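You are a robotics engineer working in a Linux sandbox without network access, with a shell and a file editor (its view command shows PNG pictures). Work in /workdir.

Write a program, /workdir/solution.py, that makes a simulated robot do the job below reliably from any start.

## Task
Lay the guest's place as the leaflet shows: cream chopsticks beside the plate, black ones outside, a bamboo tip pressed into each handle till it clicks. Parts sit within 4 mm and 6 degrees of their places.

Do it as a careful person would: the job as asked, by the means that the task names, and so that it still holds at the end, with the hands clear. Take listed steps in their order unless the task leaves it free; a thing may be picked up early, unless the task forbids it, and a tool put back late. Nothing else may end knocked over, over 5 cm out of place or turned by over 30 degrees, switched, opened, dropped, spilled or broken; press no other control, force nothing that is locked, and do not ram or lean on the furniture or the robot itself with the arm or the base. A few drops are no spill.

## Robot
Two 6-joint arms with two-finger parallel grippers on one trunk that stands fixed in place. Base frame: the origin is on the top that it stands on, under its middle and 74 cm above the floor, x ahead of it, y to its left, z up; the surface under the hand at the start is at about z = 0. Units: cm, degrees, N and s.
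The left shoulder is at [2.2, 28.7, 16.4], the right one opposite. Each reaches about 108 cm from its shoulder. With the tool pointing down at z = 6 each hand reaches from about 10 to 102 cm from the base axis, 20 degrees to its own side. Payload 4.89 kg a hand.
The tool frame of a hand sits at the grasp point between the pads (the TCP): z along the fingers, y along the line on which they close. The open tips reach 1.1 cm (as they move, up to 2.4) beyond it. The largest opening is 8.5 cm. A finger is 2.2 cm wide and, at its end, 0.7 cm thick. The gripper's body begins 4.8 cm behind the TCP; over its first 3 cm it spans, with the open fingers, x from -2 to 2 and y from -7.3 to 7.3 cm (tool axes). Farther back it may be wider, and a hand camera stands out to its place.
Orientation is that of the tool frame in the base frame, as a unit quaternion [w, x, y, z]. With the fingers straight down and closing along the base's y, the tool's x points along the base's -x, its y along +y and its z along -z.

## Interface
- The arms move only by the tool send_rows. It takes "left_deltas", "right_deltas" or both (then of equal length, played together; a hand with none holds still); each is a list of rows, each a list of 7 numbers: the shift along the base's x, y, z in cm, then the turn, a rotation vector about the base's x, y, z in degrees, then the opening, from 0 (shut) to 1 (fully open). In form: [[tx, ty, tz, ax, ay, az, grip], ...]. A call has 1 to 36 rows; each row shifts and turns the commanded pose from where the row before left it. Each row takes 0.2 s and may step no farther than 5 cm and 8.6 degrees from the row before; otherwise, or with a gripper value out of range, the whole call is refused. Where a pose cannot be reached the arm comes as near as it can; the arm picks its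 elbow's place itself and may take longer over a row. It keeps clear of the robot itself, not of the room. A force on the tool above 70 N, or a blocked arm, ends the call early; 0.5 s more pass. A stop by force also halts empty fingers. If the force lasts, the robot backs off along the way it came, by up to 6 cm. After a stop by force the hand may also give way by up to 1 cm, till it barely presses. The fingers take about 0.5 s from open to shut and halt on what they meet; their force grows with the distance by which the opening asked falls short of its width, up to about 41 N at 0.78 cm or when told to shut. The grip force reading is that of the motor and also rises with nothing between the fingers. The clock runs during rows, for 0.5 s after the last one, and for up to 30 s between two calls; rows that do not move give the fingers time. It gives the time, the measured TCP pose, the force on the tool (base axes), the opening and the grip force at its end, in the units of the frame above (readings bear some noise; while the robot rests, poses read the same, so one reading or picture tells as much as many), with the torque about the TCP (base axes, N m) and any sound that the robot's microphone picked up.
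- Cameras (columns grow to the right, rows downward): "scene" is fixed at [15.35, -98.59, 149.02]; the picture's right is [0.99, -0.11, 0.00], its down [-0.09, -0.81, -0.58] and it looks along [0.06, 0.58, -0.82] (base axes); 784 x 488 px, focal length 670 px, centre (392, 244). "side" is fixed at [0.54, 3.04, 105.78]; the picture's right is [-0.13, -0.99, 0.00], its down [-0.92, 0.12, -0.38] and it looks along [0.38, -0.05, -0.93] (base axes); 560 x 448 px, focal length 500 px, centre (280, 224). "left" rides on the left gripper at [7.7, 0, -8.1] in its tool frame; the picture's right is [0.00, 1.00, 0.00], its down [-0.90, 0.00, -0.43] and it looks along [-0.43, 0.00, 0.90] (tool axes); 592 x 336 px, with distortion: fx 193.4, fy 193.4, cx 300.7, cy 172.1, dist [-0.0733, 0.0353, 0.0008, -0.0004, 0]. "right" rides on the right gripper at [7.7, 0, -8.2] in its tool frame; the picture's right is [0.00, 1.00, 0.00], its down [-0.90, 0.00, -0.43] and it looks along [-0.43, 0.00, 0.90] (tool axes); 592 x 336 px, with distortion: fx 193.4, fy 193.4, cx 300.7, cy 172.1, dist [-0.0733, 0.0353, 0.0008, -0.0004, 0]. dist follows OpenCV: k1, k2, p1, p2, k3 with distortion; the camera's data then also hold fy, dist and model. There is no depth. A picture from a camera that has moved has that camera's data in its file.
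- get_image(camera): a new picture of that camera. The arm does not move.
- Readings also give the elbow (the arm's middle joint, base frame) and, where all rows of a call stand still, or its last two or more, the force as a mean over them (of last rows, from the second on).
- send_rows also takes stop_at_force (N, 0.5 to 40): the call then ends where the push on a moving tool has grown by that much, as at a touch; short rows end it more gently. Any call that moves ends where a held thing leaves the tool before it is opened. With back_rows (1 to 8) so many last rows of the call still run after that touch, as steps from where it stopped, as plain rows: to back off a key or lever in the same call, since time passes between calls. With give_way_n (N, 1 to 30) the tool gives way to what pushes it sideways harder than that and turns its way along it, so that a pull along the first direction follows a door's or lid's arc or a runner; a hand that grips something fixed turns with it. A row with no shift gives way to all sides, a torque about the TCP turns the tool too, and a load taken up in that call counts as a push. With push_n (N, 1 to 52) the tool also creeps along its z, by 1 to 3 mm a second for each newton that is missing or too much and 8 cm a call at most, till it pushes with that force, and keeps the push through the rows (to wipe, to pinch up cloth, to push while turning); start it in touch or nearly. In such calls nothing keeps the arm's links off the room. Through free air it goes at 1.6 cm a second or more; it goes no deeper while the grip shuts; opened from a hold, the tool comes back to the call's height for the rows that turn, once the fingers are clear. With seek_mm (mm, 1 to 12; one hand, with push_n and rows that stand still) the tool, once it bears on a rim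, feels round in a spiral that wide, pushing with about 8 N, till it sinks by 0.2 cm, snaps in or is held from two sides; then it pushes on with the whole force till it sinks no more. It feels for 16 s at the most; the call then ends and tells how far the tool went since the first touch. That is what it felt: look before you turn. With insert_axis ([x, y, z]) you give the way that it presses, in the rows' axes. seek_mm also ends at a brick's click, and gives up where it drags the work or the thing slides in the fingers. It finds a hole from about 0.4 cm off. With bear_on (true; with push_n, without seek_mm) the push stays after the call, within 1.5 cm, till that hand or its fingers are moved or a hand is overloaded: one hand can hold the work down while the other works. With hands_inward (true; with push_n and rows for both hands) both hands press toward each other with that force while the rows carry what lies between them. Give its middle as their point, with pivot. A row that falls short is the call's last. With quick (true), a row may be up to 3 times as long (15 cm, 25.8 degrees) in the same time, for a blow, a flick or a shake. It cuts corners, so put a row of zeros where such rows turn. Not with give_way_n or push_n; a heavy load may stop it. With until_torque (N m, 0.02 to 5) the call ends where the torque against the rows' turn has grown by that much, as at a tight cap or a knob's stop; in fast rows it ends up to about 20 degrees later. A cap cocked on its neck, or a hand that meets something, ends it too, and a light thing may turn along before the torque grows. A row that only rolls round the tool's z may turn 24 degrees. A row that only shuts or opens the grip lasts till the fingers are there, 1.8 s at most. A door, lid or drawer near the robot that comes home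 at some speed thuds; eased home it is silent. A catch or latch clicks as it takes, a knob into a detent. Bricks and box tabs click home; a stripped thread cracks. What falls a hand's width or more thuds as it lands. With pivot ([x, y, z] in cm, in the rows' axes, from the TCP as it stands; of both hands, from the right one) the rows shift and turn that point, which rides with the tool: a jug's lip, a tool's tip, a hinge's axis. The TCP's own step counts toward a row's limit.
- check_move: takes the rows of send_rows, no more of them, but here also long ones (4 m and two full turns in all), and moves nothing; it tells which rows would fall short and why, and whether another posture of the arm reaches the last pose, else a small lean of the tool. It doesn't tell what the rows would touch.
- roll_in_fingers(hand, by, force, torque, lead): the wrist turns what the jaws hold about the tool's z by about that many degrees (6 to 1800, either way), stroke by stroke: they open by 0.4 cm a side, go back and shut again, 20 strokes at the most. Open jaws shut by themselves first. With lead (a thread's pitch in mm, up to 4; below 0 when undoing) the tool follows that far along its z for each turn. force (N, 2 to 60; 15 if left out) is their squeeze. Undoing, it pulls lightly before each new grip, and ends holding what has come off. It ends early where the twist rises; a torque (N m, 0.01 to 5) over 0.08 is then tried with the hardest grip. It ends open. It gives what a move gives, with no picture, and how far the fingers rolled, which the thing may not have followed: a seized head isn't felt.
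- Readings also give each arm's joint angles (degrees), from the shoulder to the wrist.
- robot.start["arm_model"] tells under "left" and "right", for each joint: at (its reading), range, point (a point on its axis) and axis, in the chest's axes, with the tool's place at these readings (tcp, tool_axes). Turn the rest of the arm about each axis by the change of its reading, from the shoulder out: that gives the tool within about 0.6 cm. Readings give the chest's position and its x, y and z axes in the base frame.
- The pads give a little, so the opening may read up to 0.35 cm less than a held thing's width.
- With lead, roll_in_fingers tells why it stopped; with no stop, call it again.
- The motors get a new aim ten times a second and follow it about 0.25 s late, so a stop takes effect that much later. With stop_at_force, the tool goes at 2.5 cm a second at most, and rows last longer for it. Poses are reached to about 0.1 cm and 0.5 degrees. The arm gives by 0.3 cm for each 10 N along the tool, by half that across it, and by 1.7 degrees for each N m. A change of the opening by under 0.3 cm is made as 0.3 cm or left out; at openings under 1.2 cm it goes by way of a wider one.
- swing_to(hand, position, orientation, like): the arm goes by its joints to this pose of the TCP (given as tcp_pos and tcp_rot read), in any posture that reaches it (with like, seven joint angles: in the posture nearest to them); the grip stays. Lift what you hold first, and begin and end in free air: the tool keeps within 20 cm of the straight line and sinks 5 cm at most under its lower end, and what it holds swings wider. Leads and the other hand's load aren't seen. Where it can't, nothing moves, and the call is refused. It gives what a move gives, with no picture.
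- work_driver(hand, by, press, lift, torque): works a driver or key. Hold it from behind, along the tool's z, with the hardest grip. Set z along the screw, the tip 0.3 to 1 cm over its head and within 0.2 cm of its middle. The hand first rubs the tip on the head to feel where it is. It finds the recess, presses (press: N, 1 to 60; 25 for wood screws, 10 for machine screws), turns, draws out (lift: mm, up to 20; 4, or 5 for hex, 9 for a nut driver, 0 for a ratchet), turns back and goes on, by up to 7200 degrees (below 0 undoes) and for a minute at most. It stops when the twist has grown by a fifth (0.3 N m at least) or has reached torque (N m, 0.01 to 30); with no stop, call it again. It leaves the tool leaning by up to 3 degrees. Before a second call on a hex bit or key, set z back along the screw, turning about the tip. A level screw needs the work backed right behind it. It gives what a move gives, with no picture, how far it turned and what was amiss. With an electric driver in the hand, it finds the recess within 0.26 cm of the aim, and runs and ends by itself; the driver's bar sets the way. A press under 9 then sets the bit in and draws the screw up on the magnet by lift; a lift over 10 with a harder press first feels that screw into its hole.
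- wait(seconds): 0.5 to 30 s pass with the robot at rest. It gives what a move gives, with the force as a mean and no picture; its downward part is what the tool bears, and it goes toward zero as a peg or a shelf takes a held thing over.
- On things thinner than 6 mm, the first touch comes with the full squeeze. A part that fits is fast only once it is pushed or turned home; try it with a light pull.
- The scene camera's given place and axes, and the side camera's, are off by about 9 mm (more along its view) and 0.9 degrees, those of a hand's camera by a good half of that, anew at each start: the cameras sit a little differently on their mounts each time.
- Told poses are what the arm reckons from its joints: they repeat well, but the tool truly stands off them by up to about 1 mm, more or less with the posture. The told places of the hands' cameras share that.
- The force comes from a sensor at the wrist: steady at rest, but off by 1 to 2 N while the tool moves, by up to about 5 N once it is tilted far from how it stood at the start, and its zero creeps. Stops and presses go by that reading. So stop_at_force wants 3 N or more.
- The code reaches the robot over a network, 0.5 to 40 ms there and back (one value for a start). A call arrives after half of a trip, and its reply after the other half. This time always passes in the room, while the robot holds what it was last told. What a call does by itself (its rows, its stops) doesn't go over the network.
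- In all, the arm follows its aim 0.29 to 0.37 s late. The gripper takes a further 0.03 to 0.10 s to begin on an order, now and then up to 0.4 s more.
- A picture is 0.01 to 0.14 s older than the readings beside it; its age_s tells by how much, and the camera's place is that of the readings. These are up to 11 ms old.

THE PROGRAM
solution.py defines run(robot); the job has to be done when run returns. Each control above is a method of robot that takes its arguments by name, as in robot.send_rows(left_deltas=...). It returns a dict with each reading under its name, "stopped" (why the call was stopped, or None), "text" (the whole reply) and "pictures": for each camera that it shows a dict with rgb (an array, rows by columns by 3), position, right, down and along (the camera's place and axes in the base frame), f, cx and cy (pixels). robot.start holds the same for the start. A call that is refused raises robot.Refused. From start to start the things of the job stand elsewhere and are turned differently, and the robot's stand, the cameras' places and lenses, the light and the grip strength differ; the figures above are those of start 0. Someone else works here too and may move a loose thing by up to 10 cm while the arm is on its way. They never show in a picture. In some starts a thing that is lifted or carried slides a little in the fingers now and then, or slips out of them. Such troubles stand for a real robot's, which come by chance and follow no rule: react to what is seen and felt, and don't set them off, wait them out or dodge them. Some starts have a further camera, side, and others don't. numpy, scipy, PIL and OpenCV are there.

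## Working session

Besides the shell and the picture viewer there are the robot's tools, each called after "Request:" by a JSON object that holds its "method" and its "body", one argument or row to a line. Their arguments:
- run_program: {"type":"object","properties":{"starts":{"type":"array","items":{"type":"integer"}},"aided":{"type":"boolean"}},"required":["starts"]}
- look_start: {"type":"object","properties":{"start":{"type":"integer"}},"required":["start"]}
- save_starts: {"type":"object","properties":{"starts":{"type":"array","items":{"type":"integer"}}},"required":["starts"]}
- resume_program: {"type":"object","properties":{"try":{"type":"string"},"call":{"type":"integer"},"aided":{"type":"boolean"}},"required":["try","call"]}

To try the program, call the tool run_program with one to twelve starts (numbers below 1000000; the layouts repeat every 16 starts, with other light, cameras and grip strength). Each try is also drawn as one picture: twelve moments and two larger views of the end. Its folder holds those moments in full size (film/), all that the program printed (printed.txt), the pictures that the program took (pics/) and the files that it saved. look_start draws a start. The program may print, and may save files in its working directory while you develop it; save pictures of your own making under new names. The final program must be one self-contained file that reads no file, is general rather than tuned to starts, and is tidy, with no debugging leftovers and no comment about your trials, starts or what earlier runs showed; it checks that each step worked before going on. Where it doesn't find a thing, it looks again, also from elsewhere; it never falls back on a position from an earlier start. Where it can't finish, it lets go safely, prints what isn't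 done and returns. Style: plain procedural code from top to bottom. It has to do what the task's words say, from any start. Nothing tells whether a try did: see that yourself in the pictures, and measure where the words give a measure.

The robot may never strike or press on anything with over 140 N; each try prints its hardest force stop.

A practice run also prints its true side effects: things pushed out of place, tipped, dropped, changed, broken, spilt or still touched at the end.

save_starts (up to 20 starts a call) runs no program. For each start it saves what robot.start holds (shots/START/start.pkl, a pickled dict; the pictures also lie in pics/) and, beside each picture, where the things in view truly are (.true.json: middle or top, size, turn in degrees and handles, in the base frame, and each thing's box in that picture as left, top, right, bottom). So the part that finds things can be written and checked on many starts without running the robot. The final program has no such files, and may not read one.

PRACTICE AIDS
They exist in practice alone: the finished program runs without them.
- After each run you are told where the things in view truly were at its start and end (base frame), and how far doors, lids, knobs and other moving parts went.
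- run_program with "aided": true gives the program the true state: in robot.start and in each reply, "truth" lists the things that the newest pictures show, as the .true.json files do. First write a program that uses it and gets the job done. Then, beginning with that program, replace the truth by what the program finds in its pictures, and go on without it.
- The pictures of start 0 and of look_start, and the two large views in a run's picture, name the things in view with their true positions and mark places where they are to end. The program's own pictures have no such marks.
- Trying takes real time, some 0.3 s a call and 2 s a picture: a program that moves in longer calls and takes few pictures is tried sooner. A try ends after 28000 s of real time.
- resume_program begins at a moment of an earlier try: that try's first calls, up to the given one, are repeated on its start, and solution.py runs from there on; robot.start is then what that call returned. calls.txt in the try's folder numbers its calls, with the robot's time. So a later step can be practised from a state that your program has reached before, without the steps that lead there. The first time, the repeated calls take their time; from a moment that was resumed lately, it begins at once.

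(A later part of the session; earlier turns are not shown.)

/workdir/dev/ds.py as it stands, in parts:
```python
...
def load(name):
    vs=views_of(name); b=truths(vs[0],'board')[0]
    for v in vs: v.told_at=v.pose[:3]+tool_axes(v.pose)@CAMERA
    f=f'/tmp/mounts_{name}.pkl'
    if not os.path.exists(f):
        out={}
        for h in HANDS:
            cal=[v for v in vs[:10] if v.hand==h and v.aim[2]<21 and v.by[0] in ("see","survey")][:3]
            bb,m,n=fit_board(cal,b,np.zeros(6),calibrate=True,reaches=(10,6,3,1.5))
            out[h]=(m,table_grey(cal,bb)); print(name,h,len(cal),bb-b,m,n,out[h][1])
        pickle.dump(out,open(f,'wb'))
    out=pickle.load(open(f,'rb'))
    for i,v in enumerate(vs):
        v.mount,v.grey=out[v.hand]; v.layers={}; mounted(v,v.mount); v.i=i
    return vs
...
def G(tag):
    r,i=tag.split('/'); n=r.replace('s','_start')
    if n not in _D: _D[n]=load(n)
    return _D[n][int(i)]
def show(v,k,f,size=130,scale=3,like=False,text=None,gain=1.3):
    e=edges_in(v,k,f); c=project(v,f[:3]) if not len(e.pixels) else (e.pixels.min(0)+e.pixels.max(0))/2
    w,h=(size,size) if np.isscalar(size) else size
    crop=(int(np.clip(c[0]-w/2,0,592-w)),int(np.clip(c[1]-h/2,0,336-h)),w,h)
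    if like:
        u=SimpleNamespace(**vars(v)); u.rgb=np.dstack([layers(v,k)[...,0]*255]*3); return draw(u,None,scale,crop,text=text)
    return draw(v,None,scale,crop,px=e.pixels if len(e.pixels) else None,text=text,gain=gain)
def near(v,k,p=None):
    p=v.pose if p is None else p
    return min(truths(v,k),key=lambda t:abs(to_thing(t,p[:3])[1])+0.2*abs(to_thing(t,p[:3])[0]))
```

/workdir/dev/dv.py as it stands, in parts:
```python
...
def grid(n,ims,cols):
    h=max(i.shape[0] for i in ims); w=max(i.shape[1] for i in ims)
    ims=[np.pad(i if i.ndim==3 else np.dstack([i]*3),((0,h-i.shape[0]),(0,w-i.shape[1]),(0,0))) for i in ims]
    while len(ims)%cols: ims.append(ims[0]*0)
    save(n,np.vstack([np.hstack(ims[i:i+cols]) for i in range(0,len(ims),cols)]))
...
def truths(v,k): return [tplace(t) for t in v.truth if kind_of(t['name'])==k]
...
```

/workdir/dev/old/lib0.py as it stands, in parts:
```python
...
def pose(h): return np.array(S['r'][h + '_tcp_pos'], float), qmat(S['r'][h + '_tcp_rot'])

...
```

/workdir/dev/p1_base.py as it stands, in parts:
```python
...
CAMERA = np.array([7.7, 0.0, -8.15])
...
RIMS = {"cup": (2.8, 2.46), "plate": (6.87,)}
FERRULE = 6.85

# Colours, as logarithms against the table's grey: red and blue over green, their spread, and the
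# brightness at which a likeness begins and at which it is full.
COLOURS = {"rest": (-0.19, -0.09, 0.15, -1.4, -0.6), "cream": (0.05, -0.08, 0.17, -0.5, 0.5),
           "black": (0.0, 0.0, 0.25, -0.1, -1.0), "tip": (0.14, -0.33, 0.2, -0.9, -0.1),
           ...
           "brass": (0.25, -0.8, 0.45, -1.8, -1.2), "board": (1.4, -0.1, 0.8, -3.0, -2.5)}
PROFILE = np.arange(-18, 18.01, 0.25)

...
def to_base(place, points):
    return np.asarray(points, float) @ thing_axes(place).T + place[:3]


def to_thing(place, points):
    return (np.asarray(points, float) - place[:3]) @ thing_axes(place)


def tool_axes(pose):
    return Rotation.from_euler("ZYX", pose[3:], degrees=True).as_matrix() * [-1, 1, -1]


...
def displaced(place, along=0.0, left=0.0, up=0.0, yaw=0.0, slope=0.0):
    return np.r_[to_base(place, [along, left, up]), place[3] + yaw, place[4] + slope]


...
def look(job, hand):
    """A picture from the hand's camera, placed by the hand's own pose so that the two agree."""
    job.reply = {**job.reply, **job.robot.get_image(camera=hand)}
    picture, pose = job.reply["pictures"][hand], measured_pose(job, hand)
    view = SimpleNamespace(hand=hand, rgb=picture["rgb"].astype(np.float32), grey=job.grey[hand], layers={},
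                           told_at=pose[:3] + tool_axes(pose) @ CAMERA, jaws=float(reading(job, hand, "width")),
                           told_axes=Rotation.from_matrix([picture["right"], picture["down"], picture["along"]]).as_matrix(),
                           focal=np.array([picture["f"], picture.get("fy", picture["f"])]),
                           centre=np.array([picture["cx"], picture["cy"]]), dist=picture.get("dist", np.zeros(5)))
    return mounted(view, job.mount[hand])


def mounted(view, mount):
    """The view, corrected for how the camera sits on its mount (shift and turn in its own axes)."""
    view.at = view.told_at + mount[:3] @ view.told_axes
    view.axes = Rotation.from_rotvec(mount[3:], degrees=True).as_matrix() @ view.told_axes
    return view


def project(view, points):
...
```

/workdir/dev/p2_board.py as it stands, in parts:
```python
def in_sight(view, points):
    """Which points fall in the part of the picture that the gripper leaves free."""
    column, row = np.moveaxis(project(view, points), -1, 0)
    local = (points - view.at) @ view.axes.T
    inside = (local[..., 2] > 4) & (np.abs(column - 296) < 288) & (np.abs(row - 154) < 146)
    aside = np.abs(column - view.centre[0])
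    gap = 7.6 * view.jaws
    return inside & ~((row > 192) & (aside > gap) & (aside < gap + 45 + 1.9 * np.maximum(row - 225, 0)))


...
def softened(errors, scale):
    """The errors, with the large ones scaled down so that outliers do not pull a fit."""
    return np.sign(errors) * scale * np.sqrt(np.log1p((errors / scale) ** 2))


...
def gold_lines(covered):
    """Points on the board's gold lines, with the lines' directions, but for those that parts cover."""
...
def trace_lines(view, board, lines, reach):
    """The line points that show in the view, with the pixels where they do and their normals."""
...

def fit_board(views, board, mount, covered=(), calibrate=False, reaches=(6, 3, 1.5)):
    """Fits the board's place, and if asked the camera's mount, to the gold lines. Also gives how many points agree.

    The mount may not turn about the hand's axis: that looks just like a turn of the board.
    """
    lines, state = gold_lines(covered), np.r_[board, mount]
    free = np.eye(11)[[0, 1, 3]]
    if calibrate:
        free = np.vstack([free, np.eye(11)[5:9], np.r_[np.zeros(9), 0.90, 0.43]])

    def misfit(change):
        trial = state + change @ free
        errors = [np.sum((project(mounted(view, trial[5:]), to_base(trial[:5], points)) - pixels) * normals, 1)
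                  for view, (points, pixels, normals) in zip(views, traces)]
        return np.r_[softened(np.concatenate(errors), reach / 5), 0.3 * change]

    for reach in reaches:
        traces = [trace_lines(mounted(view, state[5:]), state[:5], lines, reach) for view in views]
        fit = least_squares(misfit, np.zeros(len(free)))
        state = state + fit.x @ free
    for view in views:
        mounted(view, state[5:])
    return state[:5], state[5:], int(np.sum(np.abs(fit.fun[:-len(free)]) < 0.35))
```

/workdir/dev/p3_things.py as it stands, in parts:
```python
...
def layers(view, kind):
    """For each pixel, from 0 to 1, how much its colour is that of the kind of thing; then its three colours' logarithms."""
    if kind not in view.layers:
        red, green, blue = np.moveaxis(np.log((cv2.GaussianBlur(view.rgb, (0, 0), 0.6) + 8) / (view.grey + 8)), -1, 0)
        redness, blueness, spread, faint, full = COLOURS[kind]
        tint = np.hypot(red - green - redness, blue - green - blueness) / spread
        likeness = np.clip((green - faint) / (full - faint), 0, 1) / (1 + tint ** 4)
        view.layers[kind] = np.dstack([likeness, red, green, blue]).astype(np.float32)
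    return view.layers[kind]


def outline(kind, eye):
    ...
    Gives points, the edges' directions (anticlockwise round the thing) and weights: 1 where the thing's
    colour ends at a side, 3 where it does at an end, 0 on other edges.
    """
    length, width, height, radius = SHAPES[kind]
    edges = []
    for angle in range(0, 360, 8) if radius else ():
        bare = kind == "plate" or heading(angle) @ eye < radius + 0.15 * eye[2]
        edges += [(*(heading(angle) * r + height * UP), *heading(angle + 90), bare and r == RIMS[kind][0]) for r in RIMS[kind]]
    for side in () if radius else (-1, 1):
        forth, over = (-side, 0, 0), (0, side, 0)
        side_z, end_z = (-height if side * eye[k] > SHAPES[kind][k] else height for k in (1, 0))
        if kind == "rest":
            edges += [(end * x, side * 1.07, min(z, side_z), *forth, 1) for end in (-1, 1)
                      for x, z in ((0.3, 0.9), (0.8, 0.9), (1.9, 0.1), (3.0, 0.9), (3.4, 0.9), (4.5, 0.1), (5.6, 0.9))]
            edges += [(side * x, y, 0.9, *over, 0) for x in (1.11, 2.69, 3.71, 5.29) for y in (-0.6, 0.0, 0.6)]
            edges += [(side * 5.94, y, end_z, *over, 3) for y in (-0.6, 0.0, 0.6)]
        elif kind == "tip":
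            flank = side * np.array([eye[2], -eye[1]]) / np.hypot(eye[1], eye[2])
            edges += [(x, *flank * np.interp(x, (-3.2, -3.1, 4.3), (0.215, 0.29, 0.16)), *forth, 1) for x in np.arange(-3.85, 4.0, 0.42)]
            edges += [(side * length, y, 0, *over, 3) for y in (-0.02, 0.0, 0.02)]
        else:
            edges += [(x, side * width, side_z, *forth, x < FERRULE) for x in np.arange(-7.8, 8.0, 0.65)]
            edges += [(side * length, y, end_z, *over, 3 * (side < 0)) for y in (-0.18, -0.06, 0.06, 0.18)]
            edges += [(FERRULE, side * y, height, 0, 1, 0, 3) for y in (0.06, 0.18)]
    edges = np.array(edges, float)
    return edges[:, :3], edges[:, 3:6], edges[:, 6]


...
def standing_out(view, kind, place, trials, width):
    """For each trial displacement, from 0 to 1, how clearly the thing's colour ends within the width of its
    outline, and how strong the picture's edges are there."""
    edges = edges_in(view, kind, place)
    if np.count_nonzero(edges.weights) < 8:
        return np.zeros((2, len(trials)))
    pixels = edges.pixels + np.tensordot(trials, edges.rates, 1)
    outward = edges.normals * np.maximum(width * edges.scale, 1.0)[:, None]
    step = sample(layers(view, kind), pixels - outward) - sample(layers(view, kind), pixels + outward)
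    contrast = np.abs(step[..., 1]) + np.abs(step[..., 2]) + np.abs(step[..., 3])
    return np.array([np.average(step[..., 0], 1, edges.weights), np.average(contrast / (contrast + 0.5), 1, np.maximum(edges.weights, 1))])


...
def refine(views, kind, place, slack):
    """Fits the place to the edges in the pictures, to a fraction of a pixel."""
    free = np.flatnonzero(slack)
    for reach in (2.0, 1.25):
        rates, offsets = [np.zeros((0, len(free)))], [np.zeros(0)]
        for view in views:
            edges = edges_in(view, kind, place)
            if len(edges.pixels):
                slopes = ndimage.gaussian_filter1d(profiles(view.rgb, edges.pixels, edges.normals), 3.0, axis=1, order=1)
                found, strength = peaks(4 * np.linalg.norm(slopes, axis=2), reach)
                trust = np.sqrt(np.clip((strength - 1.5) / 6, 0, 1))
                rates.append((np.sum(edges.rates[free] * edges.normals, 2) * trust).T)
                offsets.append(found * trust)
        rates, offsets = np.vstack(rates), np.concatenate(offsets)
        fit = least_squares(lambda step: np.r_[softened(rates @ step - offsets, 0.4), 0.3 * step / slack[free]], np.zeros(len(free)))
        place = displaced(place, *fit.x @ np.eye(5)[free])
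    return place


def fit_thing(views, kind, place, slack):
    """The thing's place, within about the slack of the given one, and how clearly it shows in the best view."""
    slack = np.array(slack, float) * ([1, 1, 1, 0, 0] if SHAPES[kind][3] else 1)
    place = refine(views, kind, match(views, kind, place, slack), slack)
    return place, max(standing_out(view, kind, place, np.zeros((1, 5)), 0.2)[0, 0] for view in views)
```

View /workdir/view/a.png

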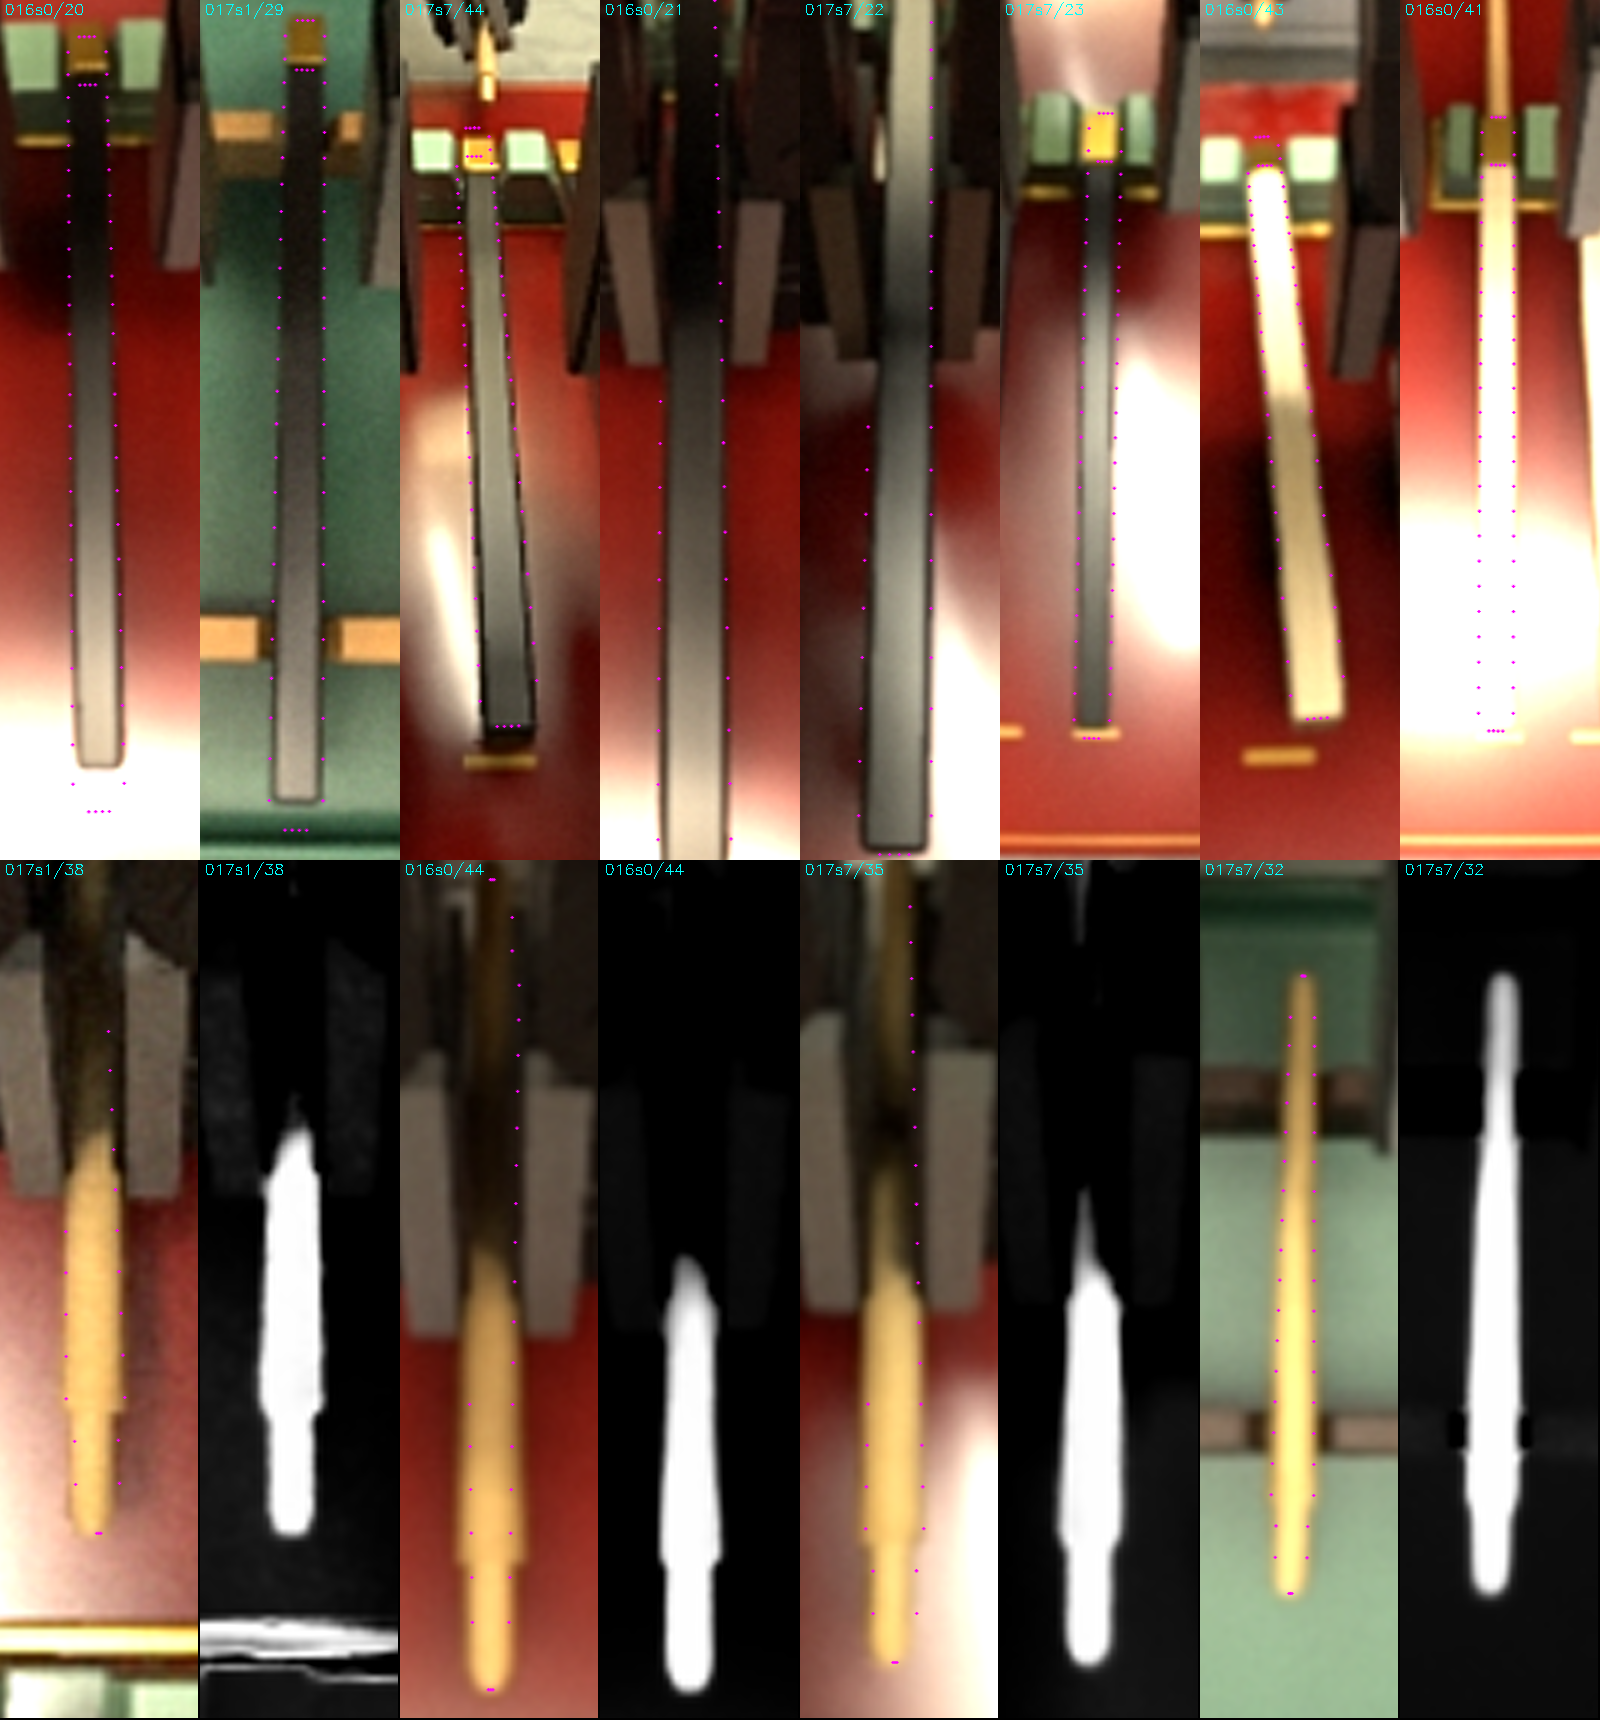

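```bash
cd /workdir/dev; python3 - <<'E'
s=open('p3_things.py').read()
s=s.replace("then its three colours' logarithms.","then its colour.").replace("np.dstack([likeness, red, green, blue])","np.dstack([likeness, view.rgb])").replace("contrast / (contrast + 0.5)","contrast / (contrast + 60)")
s=s.replace('''        rates, offsets = [np.zeros((0, len(free)))], [np.zeros(0)]''','''        rates, offsets = [np.zeros((0, len(free) + 1))], [np.zeros(0)]''')
s=s.replace('''rates.append((np.sum(edges.rates[free] * edges.normals, 2) * trust).T)''','''rates.append(np.c_[np.sum(edges.rates[free] * edges.normals, 2).T, edges.weights > 0] * trust[:, None])''')
s=s.replace('''        fit = least_squares(lambda step: np.r_[softened(rates @ step - offsets, 0.4), 0.3 * step / slack[free]], np.zeros(len(free)))
        place = displaced(place, *fit.x @ np.eye(5)[free])''','''        fit = least_squares(lambda step: np.r_[softened(rates @ step - offsets, 0.5), 0.3 * step / np.r_[slack[free], 0.5]],
                            np.zeros(len(free) + 1))
        place = displaced(place, *fit.x[:-1] @ np.eye(5)[free])''')
s=s.replace("to a fraction of a pixel.","to a fraction of a pixel; the outline may look a little swollen or shrunk.")
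open('p3_things.py','w').write(s)
s=open('p2_board.py').read()
s=s.replace("aside = np.abs(column - view.centre[0])\n    gap = 7.6 * view.jaws","aside = np.abs(column - project(view, view.tcp)[0])\n    gap = 7.6 * view.jaws - 2")
open('p2_board.py','w').write(s)
s=open('p1_base.py').read()
s=s.replace("layers={},\n","layers={}, tcp=pose[:3],\n")
open('p1_base.py','w').write(s)
s=open('ds.py').read()
s=s.replace("tool_axes(v.pose)@CAMERA\n","tool_axes(v.pose)@CAMERA; v.tcp=v.pose[:3]\n")
open('ds.py','w').write(s)
E
python3 t8.py; python3 - <<'E'
from ds import *
for tag,k in (('016s0/20','black'),('017s1/29','black'),('017s7/44','black'),('016s0/43','cream')):
    v=G(tag); t=near(v,k); f=refine([v],k,t,np.array([0,1,0,3,0.]))
    tr=np.outer(np.arange(-1,1.01,0.1),[1,0,0,0,0])
    for w in (0.2,0.06): print(tag,w); print((standing_out(v,k,f,tr,w)*100).astype(int))
E
```

```text
('black', 'inspect', False) 15 mean [-0.07  0.02 -0.29] sd [0.09 0.05 0.66] score [0.15 0.38] edge [0.46 0.52] t 0.05 
       016s0/28 [-0.34  0.02  0.75  0.31  0.46]
       017s7/23 [-0.04 -0.03 -1.56  0.32  0.5 ]
('black', 'set_down', True) 14 mean [-0.02  0.07  0.04] sd [0.12 0.07 0.41] score [0.3  0.46] edge [0.45 0.63] t 0.03 [-0.02  0.03  0.17]
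       016s0/18 [-0.33  0.06  0.42  0.44  0.45]
       017s7/89 [0.06 0.22 0.8  0.47 0.62]
('black', 'take', False) 22 mean [-0.1   0.02 -0.3 ] sd [0.24 0.03 0.31] score [0.32 0.48] edge [0.29 0.42] t 0.05 
       016s0/20 [-0.61  0.1   0.11  0.48  0.33]
       016s0/29 [-0.43  0.03 -0.01  0.48  0.29]
       017s1/29 [-0.38  0.01 -0.64  0.56  0.39]
       017s1/32 [-0.36  0.02 -0.66  0.56  0.4 ]
       017s7/44 [ 0.36  0.05 -0.94  0.41  0.41]
('cream', 'inspect', False) 21 mean [-0.04  0.02 -0.09] sd [0.09 0.06 0.39] score [0.44 0.59] edge [0.59 0.65] t 0.05 
('cream', 'set_down', True) 16 mean [0.03 0.05 0.05] sd [0.08 0.07 0.48] score [0.3  0.54] edge [0.59 0.68] t 0.03 [-0.01  0.03  0.07]
('cream', 'take', False) 30 mean [ 0.04  0.03 -0.21] sd [0.12 0.06 0.44] score [0.46 0.57] edge [0.63 0.7 ] t 0.05 
       016s0/33 [0.32 0.07 0.43 0.57 0.72]
       016s0/43 [0.37 0.03 0.06 0.55 0.73]
('rest', 'inspect', False) 3 mean [ 0.01 -0.02 -0.53] sd [0.03 0.07 0.68] score [0.58 0.6 ] edge [0.59 0.63] t 0.04 
('rest', 'set_down', True) 15 mean [0.04 0.   0.23] sd [0.04 0.05 0.68] score [0.48 0.61] edge [0.55 0.59] t 0.03 [-0.05  0.03  0.09]
       017s1/13 [-0.03 -0.01  1.62  0.56  0.55]
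('rest', 'take', False) 11 mean [ 0.04  0.04 -0.05] sd [0.04 0.04 0.29] score [0.55 0.58] edge [0.49 0.55] t 0.04 
('tip', 'join', True) 9 mean [-0.02 -0.   -0.78] sd [0.03 0.04 1.13] score [0.55 0.65] edge [0.48 0.56] t 0.03 [-0.04 -0.01  0.04]
       017s1/38 [ 0.    0.05 -2.96  0.65  0.48]
       017s1/46 [-0.05  0.02 -1.69  0.72  0.57]
       017s7/40 [-0.01  0.01 -1.93  0.55  0.55]
('tip', 'press_home', True) 2 mean [-0.01 -0.01  2.27] sd [0.04 0.03 1.24] score [0.6  0.64] edge [0.54 0.62] t 0.03 [0.05 0.05 0.06]
       016s0/44 [-0.05 -0.04  3.51  0.69  0.54]
('tip', 'take', False) 6 mean [ 0.02 -0.   -0.37] sd [0.05 0.05 0.47] score [0.82 0.86] edge [0.62 0.64] t 0.04 
016s0/20 0.2
[[31 32 34 40 48 49 49 47 39 34 32 33 33 34 34 34 32 32 32 33 33]
 [36 36 36 38 40 43 47 47 46 52 50 46 49 38 35 31 29 29 30 32 32]]
016s0/20 0.06
[[13 14 14 16 21 30 27 18 15 15 15 14 14 14 15 15 15 14 14 14 14]
 [27 27 26 27 30 30 32 36 36 38 38 44 31 29 25 23 22 22 23 24 25]]
017s1/29 0.2
[[36 36 37 38 50 53 55 57 53 47 40 34 31 33 38 38 38 37 37 36 36]
 [38 38 40 40 41 43 44 51 51 47 47 42 45 40 30 30 31 33 35 37 38]]
017s1/29 0.06
[[22 22 21 23 22 33 40 33 25 25 28 19 19 23 23 23 23 22 23 24 23]
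 [26 35 28 32 35 32 35 39 43 43 35 39 35 26 25 25 26 26 26 27 28]]
017s7/44 0.2
[[20 21 25 31 31 31 31 31 28 24 23 24 37 37 35 32 19 19 19 19 19]
 [40 41 43 44 47 51 55 58 53 55 58 57 50 55 53 47 44 39 41 45 47]]
017s7/44 0.06
[[19 20 21 24 29 30 29 26 22 21 21 22 23 34 29 20 20 20 20 19 19]
 [35 37 38 39 41 43 48 56 57 57 54 49 48 44 45 42 36 36 38 38 42]]
016s0/43 0.2
[[32 33 33 34 35 36 39 43 48 52 53 54 54 56 54 49 43 37 36 37 37]
 [58 58 58 57 58 61 65 66 69 72 73 74 78 79 79 77 72 60 58 58 59]]
016s0/43 0.06
[[21 21 21 21 22 23 23 26 30 34 38 36 33 31 33 30 24 24 24 25 24]
 [51 51 50 49 48 51 55 57 61 64 63 64 67 70 71 67 55 51 49 49 50]]
```

```bash
cd /workdir/dev; python3 - <<'E'
s=open('p3_things.py').read()
s=s.replace('''            edges += [(side * length, y, end_z, *over, 3 * (side < 0)) for y in (-0.18, -0.06, 0.06, 0.18)]
            edges += [(FERRULE, side * y, height, 0, 1, 0, 3) for y in (0.06, 0.18)]''','''            edges += [(side * length, y, end_z, *over, 3 * (side < 0)) for y in (-0.18, -0.06, 0.06, 0.18)]
            edges += [(FERRULE, side * y, height, 0, 1, 0, 0) for y in (0.03, 0.08, 0.13, 0.18, 0.23)]''')
open('p3_things.py','w').write(s)
s=open('p2_board.py').read()
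a=s.index('def fit_board(')
s=s[:a]+'''def fit_board(views, board, mount, covered, free, reaches=(6, 3, 1.5)):
    """Fits the board's place and the camera's mount, as far as they are free, to the gold lines.

    Also gives how many of the lines' points agree.
    """
    lines, state = gold_lines(covered), np.r_[board, mount]

    def misfit(change):
        trial = state + change @ free
        errors = [np.sum((project(mounted(view, trial[5:]), to_base(trial[:5], points)) - pixels) * normals, 1)
                  for view, (points, pixels, normals) in zip(views, traces)]
        return np.r_[softened(np.concatenate(errors), reach / 5), 0.3 * change]

    for reach in reaches:
        traces = [trace_lines(mounted(view, state[5:]), state[:5], lines, reach) for view in views]
        fit = least_squares(misfit, np.zeros(len(free)))
        state = state + fit.x @ free
    for view in views:
        mounted(view, state[5:])
    return state[:5], state[5:], int(np.sum(np.abs(fit.fun[:-len(free)]) < 0.35))
'''
open('p2_board.py','w').write(s)
s=open('p1_base.py').read()
s=s.replace('''PROFILE = np.arange''','''
# What a fit to the gold lines may change of the board's place (5 numbers) and the camera's mount (6).
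# A turn of the mount about the hand's axis is left out with the board: the two look just the same.
FREE_BOARD = np.eye(11)[[0, 1, 3]]
FREE_BOTH = np.vstack([FREE_BOARD, np.eye(11)[5:9], np.r_[np.zeros(9), 0.90, 0.43]])
FREE_CAMERA = 0.1 * np.eye(11)[5:]
PROFILE = np.arange''')
open('p1_base.py','w').write(s)
s=open('ds.py').read()
s=s.replace("np.zeros(6),calibrate=True,","np.zeros(6),(),FREE_BOTH,")
open('ds.py','w').write(s)
E
python3 t8.py | grep -A4 black; cat > t9.py <<'E'
from ds import *
ims=[]
rng=np.random.default_rng(0)
for n in ('017_start1','017_start7'):
    vs=load(n)
    for i,a in enumerate(vs):
        if a.by[0]!='look_from_aside' or i+2>=len(vs) or vs[i+2].by[0]!='join': continue
        t=vs[i+2]; cov={'rest','cream'}
        b,_,n0=fit_board([t],t.board,t.mount,cov,FREE_BOARD)
        _,m1,n1=fit_board([t],b,t.mount,cov,FREE_CAMERA); _,m2,n2=fit_board([a],b,a.mount,cov,FREE_CAMERA)
        tt=min(truths(t,'tip'),key=lambda p:np.linalg.norm(p[:3]-t.pose[:3]))
        hh=min(truths(t,'cream')+truths(t,'black'),key=lambda p:abs(to_thing(p,tt[:3])[1]))
        hk='cream' if any(np.allclose(hh,x) for x in truths(t,'cream')) else 'black'
        f,s=fit_thing([t,a],'tip',displaced(tt,*rng.uniform(-1,1,5)*[.5,.1,.6,0,4]),(1,0.3,1,0,6))
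        f2,s2=fit_thing([t,a],'tip',displaced(tt,*rng.uniform(-1,1,5)*[.5,.1,.6,0,0]),(1,0.3,1,0,0))
        h,sh=fit_thing([t],hk,hh,(.6,.5,0,2,0))
        peg=lambda p:to_base(p,[-4.33,0,0])
        print(a.tag,n1,n2,'dm',m1-t.mount,m2-a.mount,'\n    peg err',to_thing(hh,peg(f))-to_thing(hh,peg(tt)),'slope',round(f[4]-tt[4],1),round(s,2),'| noslope',to_thing(hh,peg(f2))-to_thing(hh,peg(tt)),'| mouth',to_thing(hh,to_base(h,[8.25,0,0]))-[8.25,0,0],round(sh,2),'aside',standing_out(a,'tip',f,np.zeros((1,5)),0.2).ravel())
        ims.append(show(a,'tip',f,(70,70),5))
grid('a',ims,5)
E
python3 t9.py
```

```text
('black', 'inspect', False) 15 mean [-0.03  0.01 -0.12] sd [0.11 0.05 0.68] score [0.17 0.34] edge [0.45 0.5 ] t 0.05 
('black', 'set_down', True) 14 mean [0.02 0.06 0.07] sd [0.07 0.06 0.35] score [0.3  0.46] edge [0.46 0.65] t 0.03 [-0.02  0.04  0.17]
       017s7/89 [0.06 0.22 0.8  0.47 0.62]
('black', 'take', False) 22 mean [-0.01  0.02 -0.28] sd [0.15 0.03 0.36] score [0.32 0.5 ] edge [0.32 0.46] t 0.05 
       017s7/44 [ 0.35  0.04 -0.87  0.5   0.41]
('cream', 'inspect', False) 21 mean [-0.07  0.02 -0.1 ] sd [0.1  0.06 0.39] score [0.53 0.63] edge [0.59 0.64] t 0.05 
('cream', 'set_down', True) 16 mean [0.05 0.05 0.05] sd [0.08 0.08 0.48] score [0.35 0.6 ] edge [0.62 0.68] t 0.03 [-0.01  0.03  0.07]
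('cream', 'take', False) 30 mean [ 0.    0.03 -0.2 ] sd [0.16 0.06 0.44] score [0.48 0.59] edge [0.58 0.69] t 0.05 
017s1/36 104 105 dm [-0.    0.03 -0.02 -0.11 -0.03 -0.01] [ 0.2   0.03 -0.01  0.18  0.22 -0.2 ] 
    peg err [0.04 0.16 0.16] slope -1.3 0.7 | noslope [-0.06  0.19 -1.3 ] | mouth [-0.04  0.08  0.  ] 0.91 aside [0.69 0.63]
017s1/44 97 118 dm [-0.01  0.05  0.   -0.17 -0.01 -0.  ] [ 0.01  0.13  0.09  0.12  0.05 -0.19] 
    peg err [0.   0.07 0.04] slope 1.2 0.83 | noslope [-0.    0.07  0.06] | mouth [0.   0.08 0.  ] 0.82 aside [0.83 0.79]
017s1/52 43 127 dm [-0.01  0.02 -0.   -0.07 -0.04  0.01] [ 0.1   0.07  0.05  0.08  0.1  -0.24] 
    peg err [-0.04 -0.04  0.15] slope -1.5 0.66 | noslope [-0.04 -0.02  0.14] | mouth [0.03 0.09 0.  ] 0.4 aside [0.56 0.66]
017s1/55 45 123 dm [-0.01  0.02 -0.01 -0.09 -0.05  0.01] [ 0.05  0.11  0.05  0.07  0.08 -0.24] 
    peg err [0.01 0.08 0.07] slope 0.3 0.74 | noslope [0.01 0.08 0.08] | mouth [0.12 0.09 0.  ] 0.41 aside [0.74 0.72]
017s1/58 45 131 dm [-0.01  0.02 -0.01 -0.1  -0.06  0.02] [ 0.02  0.11  0.08  0.06  0.06 -0.18] 
    peg err [-0.03 -0.    0.09] slope 0.6 0.85 | noslope [-0.02 -0.    0.09] | mouth [ 0.05  0.11 -0.  ] 0.39 aside [0.85 0.74]
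017s1/61 45 131 dm [-0.01  0.02 -0.01 -0.1  -0.07  0.02] [ 0.04  0.11  0.07  0.11  0.08 -0.24] 
    peg err [-0.15  0.07  0.23] slope 0.6 0.63 | noslope [-0.04  0.03  0.16] | mouth [0.15 0.15 0.  ] 0.45 aside [0.61 0.74]
017s7/33 105 85 dm [-0.04  0.04 -0.01 -0.15 -0.11  0.01] [ 0.23 -0.02  0.04 -0.01  0.23 -0.34] 
    peg err [-0.    0.05  0.08] slope 0.2 0.85 | noslope [0.   0.05 0.09] | mouth [-0.    0.13  0.  ] 0.91 aside [0.85 0.81]
017s7/38 97 65 dm [-0.04  0.04  0.   -0.15 -0.1   0.01] [ 0.17  0.01  0.04 -0.01  0.26 -0.35] 
    peg err [-0.04  0.09  0.11] slope -0.7 0.88 | noslope [-0.05  0.1   0.1 ] | mouth [ 0.04 -0.01  0.  ] 0.88 aside [0.88 0.81]
017s7/43 42 55 dm [-0.02  0.02 -0.01 -0.12 -0.08  0.02] [ 0.25  0.09  0.14 -0.16  0.16 -0.36] 
    peg err [-0.08 -0.05  0.02] slope -1.5 0.74 | noslope [-0.07 -0.04 -0.  ] | mouth [ 0.07 -0.28  0.  ] 0.38 aside [0.74 0.82]
```

View /workdir/view/a.png

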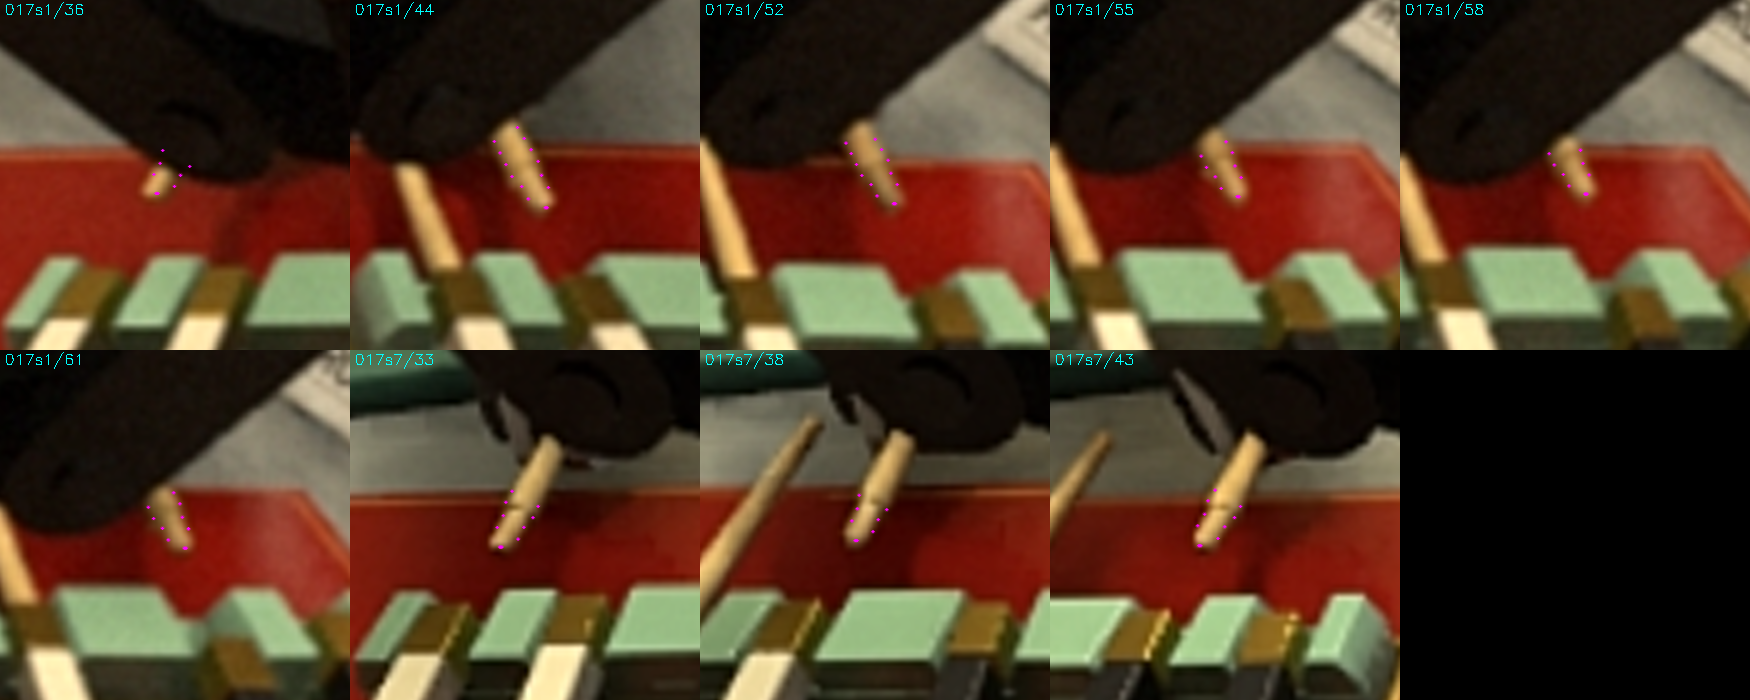

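```bash
cd /workdir/dev; cat > t9b.py <<'E'
from ds import *
ims=[]
for tag in ('017s1/38','017s1/46','017s1/54','017s1/57','017s1/63','017s7/35','017s7/40','017s7/45'):
    t=G(tag); tt=min(truths(t,'tip'),key=lambda p:np.linalg.norm(p[:3]-t.pose[:3]))
    hh=min(truths(t,'cream')+truths(t,'black'),key=lambda p:abs(to_thing(p,tt[:3])[1]))
    hk='cream' if any(np.allclose(hh,x) for x in truths(t,'cream')) else 'black'
    h,sh=fit_thing([t],hk,hh,(.6,.5,0,0,0)); print(tag,to_thing(hh,h[:3]),sh)
    ims.append(show(t,hk,h,(66,130),6,gain=1.2))
grid('a',ims,4)
E
python3 t9b.py
```

```text
017s1/38 [-0.03  0.09  0.  ] 0.9139202466377845
017s1/46 [-0.    0.07 -0.  ] 0.8264710903167725
017s1/54 [0.04 0.11 0.  ] 0.41156739720397373
017s1/57 [0.13 0.07 0.  ] 0.42197475633160636
017s1/63 [ 0.16  0.13 -0.  ] 0.39400648298165336
017s7/35 [-0.    0.19 -0.  ] 0.9067154939358051
017s7/40 [0.03 0.07 0.  ] 0.875301874600924
017s7/45 [ 0.08 -0.16  0.  ] 0.38823601184412837
```

View /workdir/view/a.png

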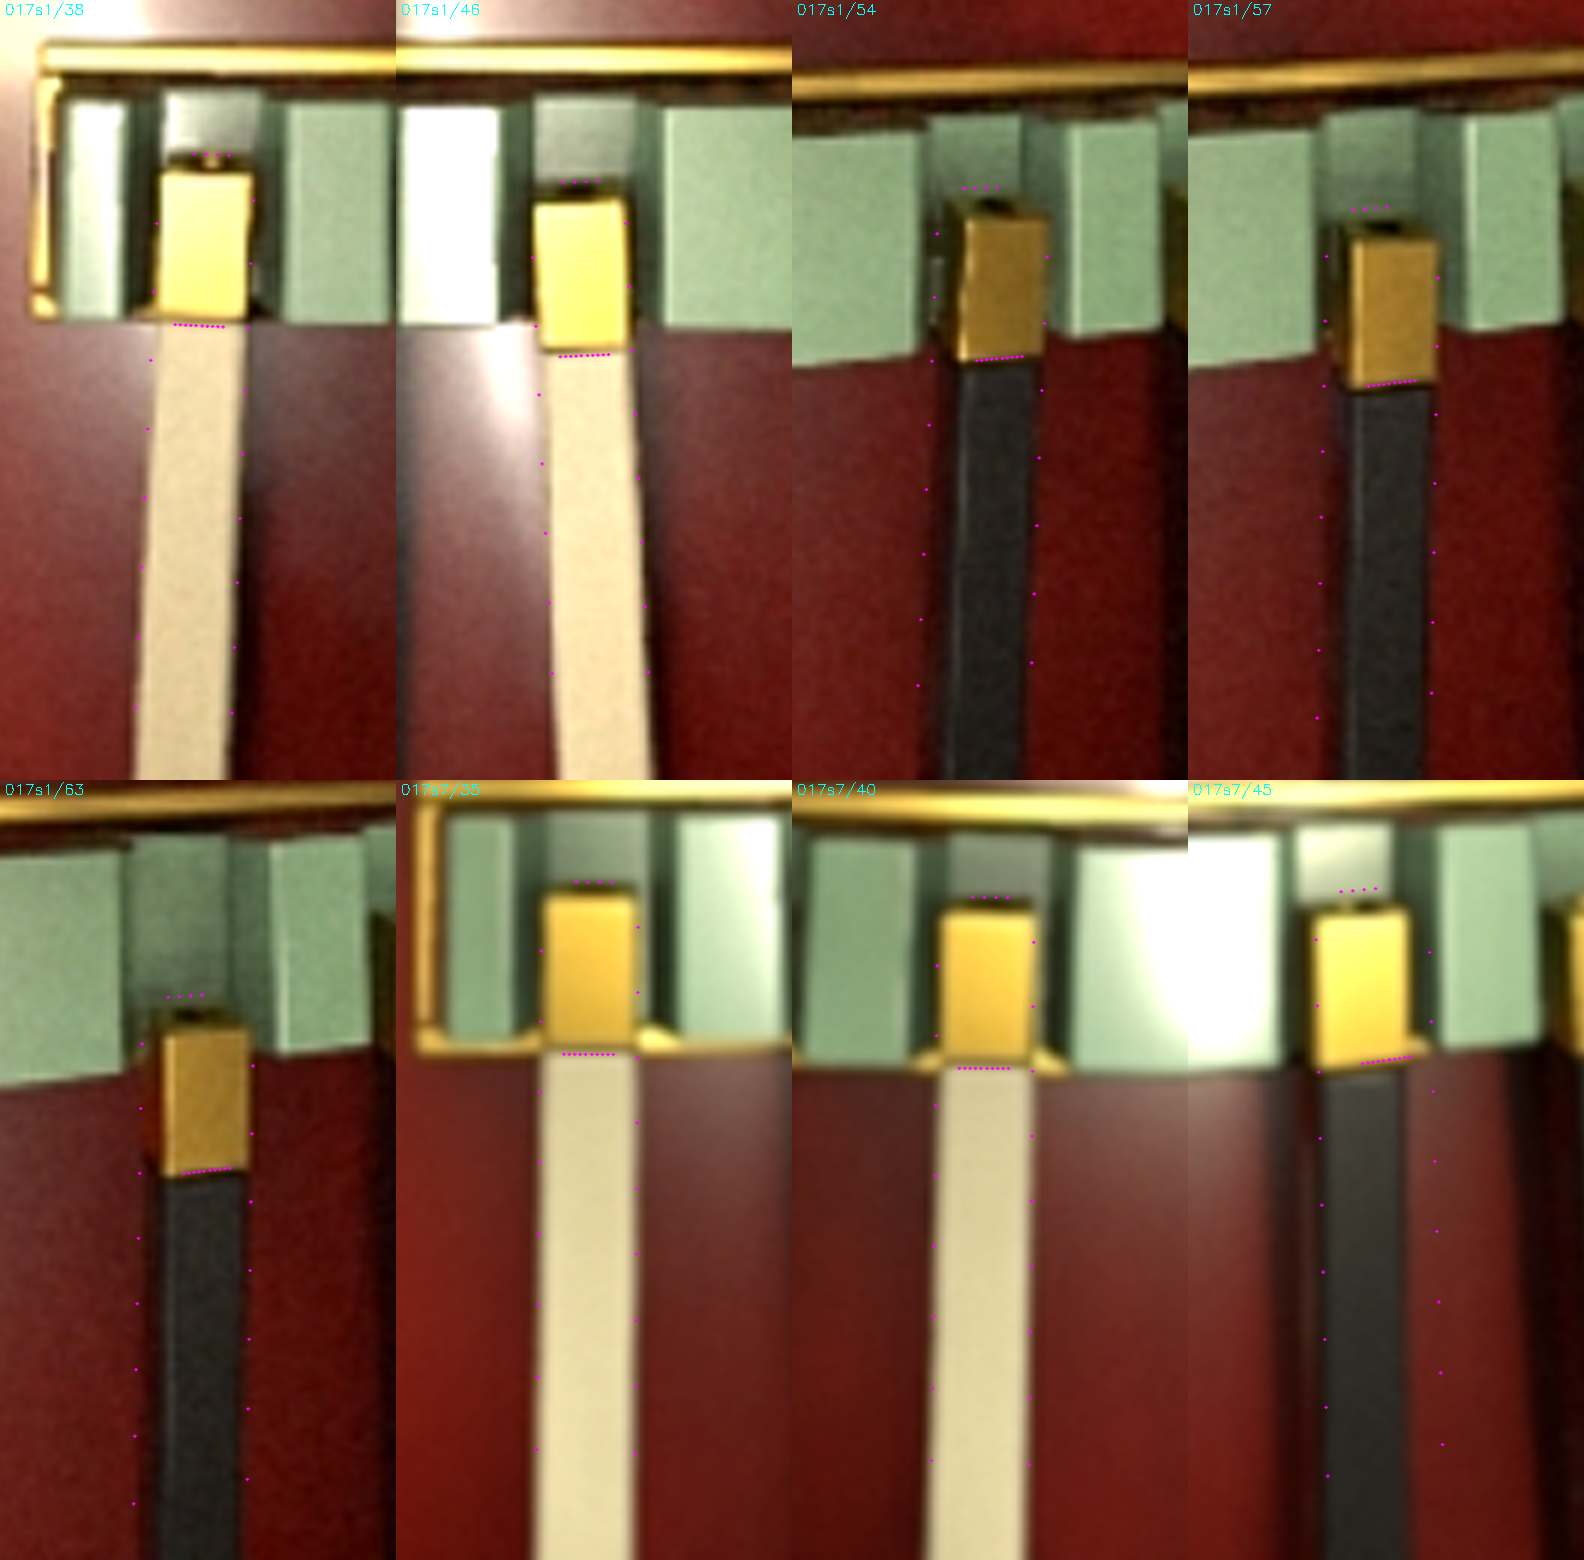

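```bash
cd /workdir/dev; python3 - <<'E'
s=open('p3_things.py').read()
a=s.index("    for side in () if radius else (-1, 1):"); b=s.index("    edges = np.array(edges, float)")
s=s[:a]+'''    for side in () if radius else (-1, 1):
        forth, over = (-side, 0, 0), (0, side, 0)
        if kind == "tip":
            flank = side * np.array([eye[2], -eye[1]]) / np.hypot(eye[1], eye[2])
            edges += [(x, *flank * np.interp(x, *TIP_RADII), *forth, 1) for x in np.arange(-4.0, 4.1, 0.3)]
            edges += [(side * length, y, 0, *over, 3) for y in (-0.03, -0.01, 0.01, 0.03)]
            continue
        if kind == "rest":
            sides = [(end * x, side * 1.07, z, *forth, 1) for end in (-1, 1) for x, z in REST_PROFILE]
            ends = [(side * 5.94, y, height, *over, 3) for y in (-0.6, 0.0, 0.6)]
            edges += [(side * x, y, height, *over, 0) for x in NOTCH_EDGES for y in (-0.6, 0.0, 0.6)]
        else:
            sides = [(x, side * 0.42, height, *forth, x < FERRULE) for x in [*np.arange(-7.8, 6.8, 0.65), *np.arange(7.0, 8.2, 0.22)]]
            ends = [(side * length, y, height, *over, 3 * (side < 0)) for y in (-0.18, -0.06, 0.06, 0.18)]
            edges += [(FERRULE, side * y, height, 0, 1, 0, 0) for y in (0.03, 0.08, 0.13, 0.18, 0.23)]
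        for top, face_shows in ((sides, side * eye[1] > width + 0.1 * eye[2]), (ends, side * eye[0] > length + 0.1 * eye[2])):
            edges += [(*edge[:6], 0) for edge in top] + [(*edge[:2], -height, *edge[3:]) for edge in top[::2]] if face_shows else top
'''+s[b:]
open('p3_things.py','w').write(s)
s=open('p1_base.py').read()
s=s.replace('''FERRULE = 6.85
''','''FERRULE = 6.85
TIP_RADII = ((-3.12, -3.08, 4.3), (0.215, 0.29, 0.16))
NOTCH_EDGES = (1.11, 2.69, 3.71, 5.29)
REST_PROFILE = ((0.3, 0.9), (0.8, 0.9), (1.9, 0.1), (3.0, 0.9), (3.4, 0.9), (4.5, 0.1), (5.6, 0.9))
''')
open('p1_base.py','w').write(s)
E
python3 t8.py; python3 t9b.py
```

```text
('black', 'inspect', False) 15 mean [-0.02  0.01 -0.16] sd [0.12 0.05 0.67] score [0.17 0.33] edge [0.44 0.51] t 0.05 
('black', 'set_down', True) 14 mean [ 0.04  0.05 -0.11] sd [0.05 0.05 0.35] score [0.27 0.32] edge [0.5  0.68] t 0.03 [-0.03  0.04  0.09]
('black', 'take', False) 22 mean [-0.03  0.02 -0.26] sd [0.11 0.03 0.35] score [0.29 0.46] edge [0.31 0.47] t 0.05 
('cream', 'inspect', False) 21 mean [-0.06  0.02 -0.06] sd [0.1  0.06 0.39] score [0.53 0.64] edge [0.58 0.64] t 0.05 
('cream', 'set_down', True) 16 mean [0.08 0.05 0.07] sd [0.08 0.08 0.46] score [0.34 0.61] edge [0.55 0.69] t 0.03 [-0.    0.03  0.08]
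('cream', 'take', False) 30 mean [-0.02  0.03 -0.19] sd [0.08 0.06 0.43] score [0.54 0.61] edge [0.61 0.68] t 0.05 
('rest', 'inspect', False) 3 mean [ 0.01 -0.02 -0.53] sd [0.03 0.07 0.68] score [0.58 0.6 ] edge [0.59 0.63] t 0.04 
('rest', 'set_down', True) 15 mean [ 0.04 -0.    0.2 ] sd [0.04 0.05 0.72] score [0.48 0.61] edge [0.55 0.59] t 0.03 [-0.07  0.03  0.09]
       017s1/13 [-0.03 -0.01  1.62  0.56  0.55]
('rest', 'take', False) 11 mean [ 0.04  0.04 -0.06] sd [0.04 0.04 0.29] score [0.55 0.58] edge [0.49 0.55] t 0.04 
('tip', 'join', True) 9 mean [-0.02 -0.01 -0.89] sd [0.03 0.04 1.15] score [0.53 0.62] edge [0.45 0.56] t 0.03 [-0.08 -0.02  0.04]
       017s1/38 [ 0.    0.05 -3.07  0.66  0.49]
       017s1/46 [-0.04  0.02 -1.83  0.72  0.56]
       017s7/40 [-0.   -0.01 -1.83  0.54  0.54]
('tip', 'press_home', True) 2 mean [-0.01  0.01  1.56] sd [0.04 0.01 0.55] score [0.61 0.65] edge [0.55 0.63] t 0.03 [0.   0.03 0.05]
       016s0/44 [-0.05  0.    2.11  0.68  0.55]
('tip', 'take', False) 6 mean [ 0.02 -0.   -0.36] sd [0.05 0.05 0.46] score [0.82 0.86] edge [0.62 0.65] t 0.04 
017s1/38 [-0.03  0.08  0.  ] 0.9399740248918533
017s1/46 [0.   0.06 0.  ] 0.8704025030136109
017s1/54 [0.03 0.09 0.  ] 0.5869621536694467
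017s1/57 [ 0.12  0.05 -0.  ] 0.6088037914596498
017s1/63 [0.16 0.13 0.  ] 0.5971610740525648
017s7/35 [-0.    0.19 -0.  ] 0.9322476238012314
017s7/40 [0.04 0.06 0.  ] 0.9025504489739736
017s7/45 [0.08 0.06 0.  ] 0.46554775834083556
```

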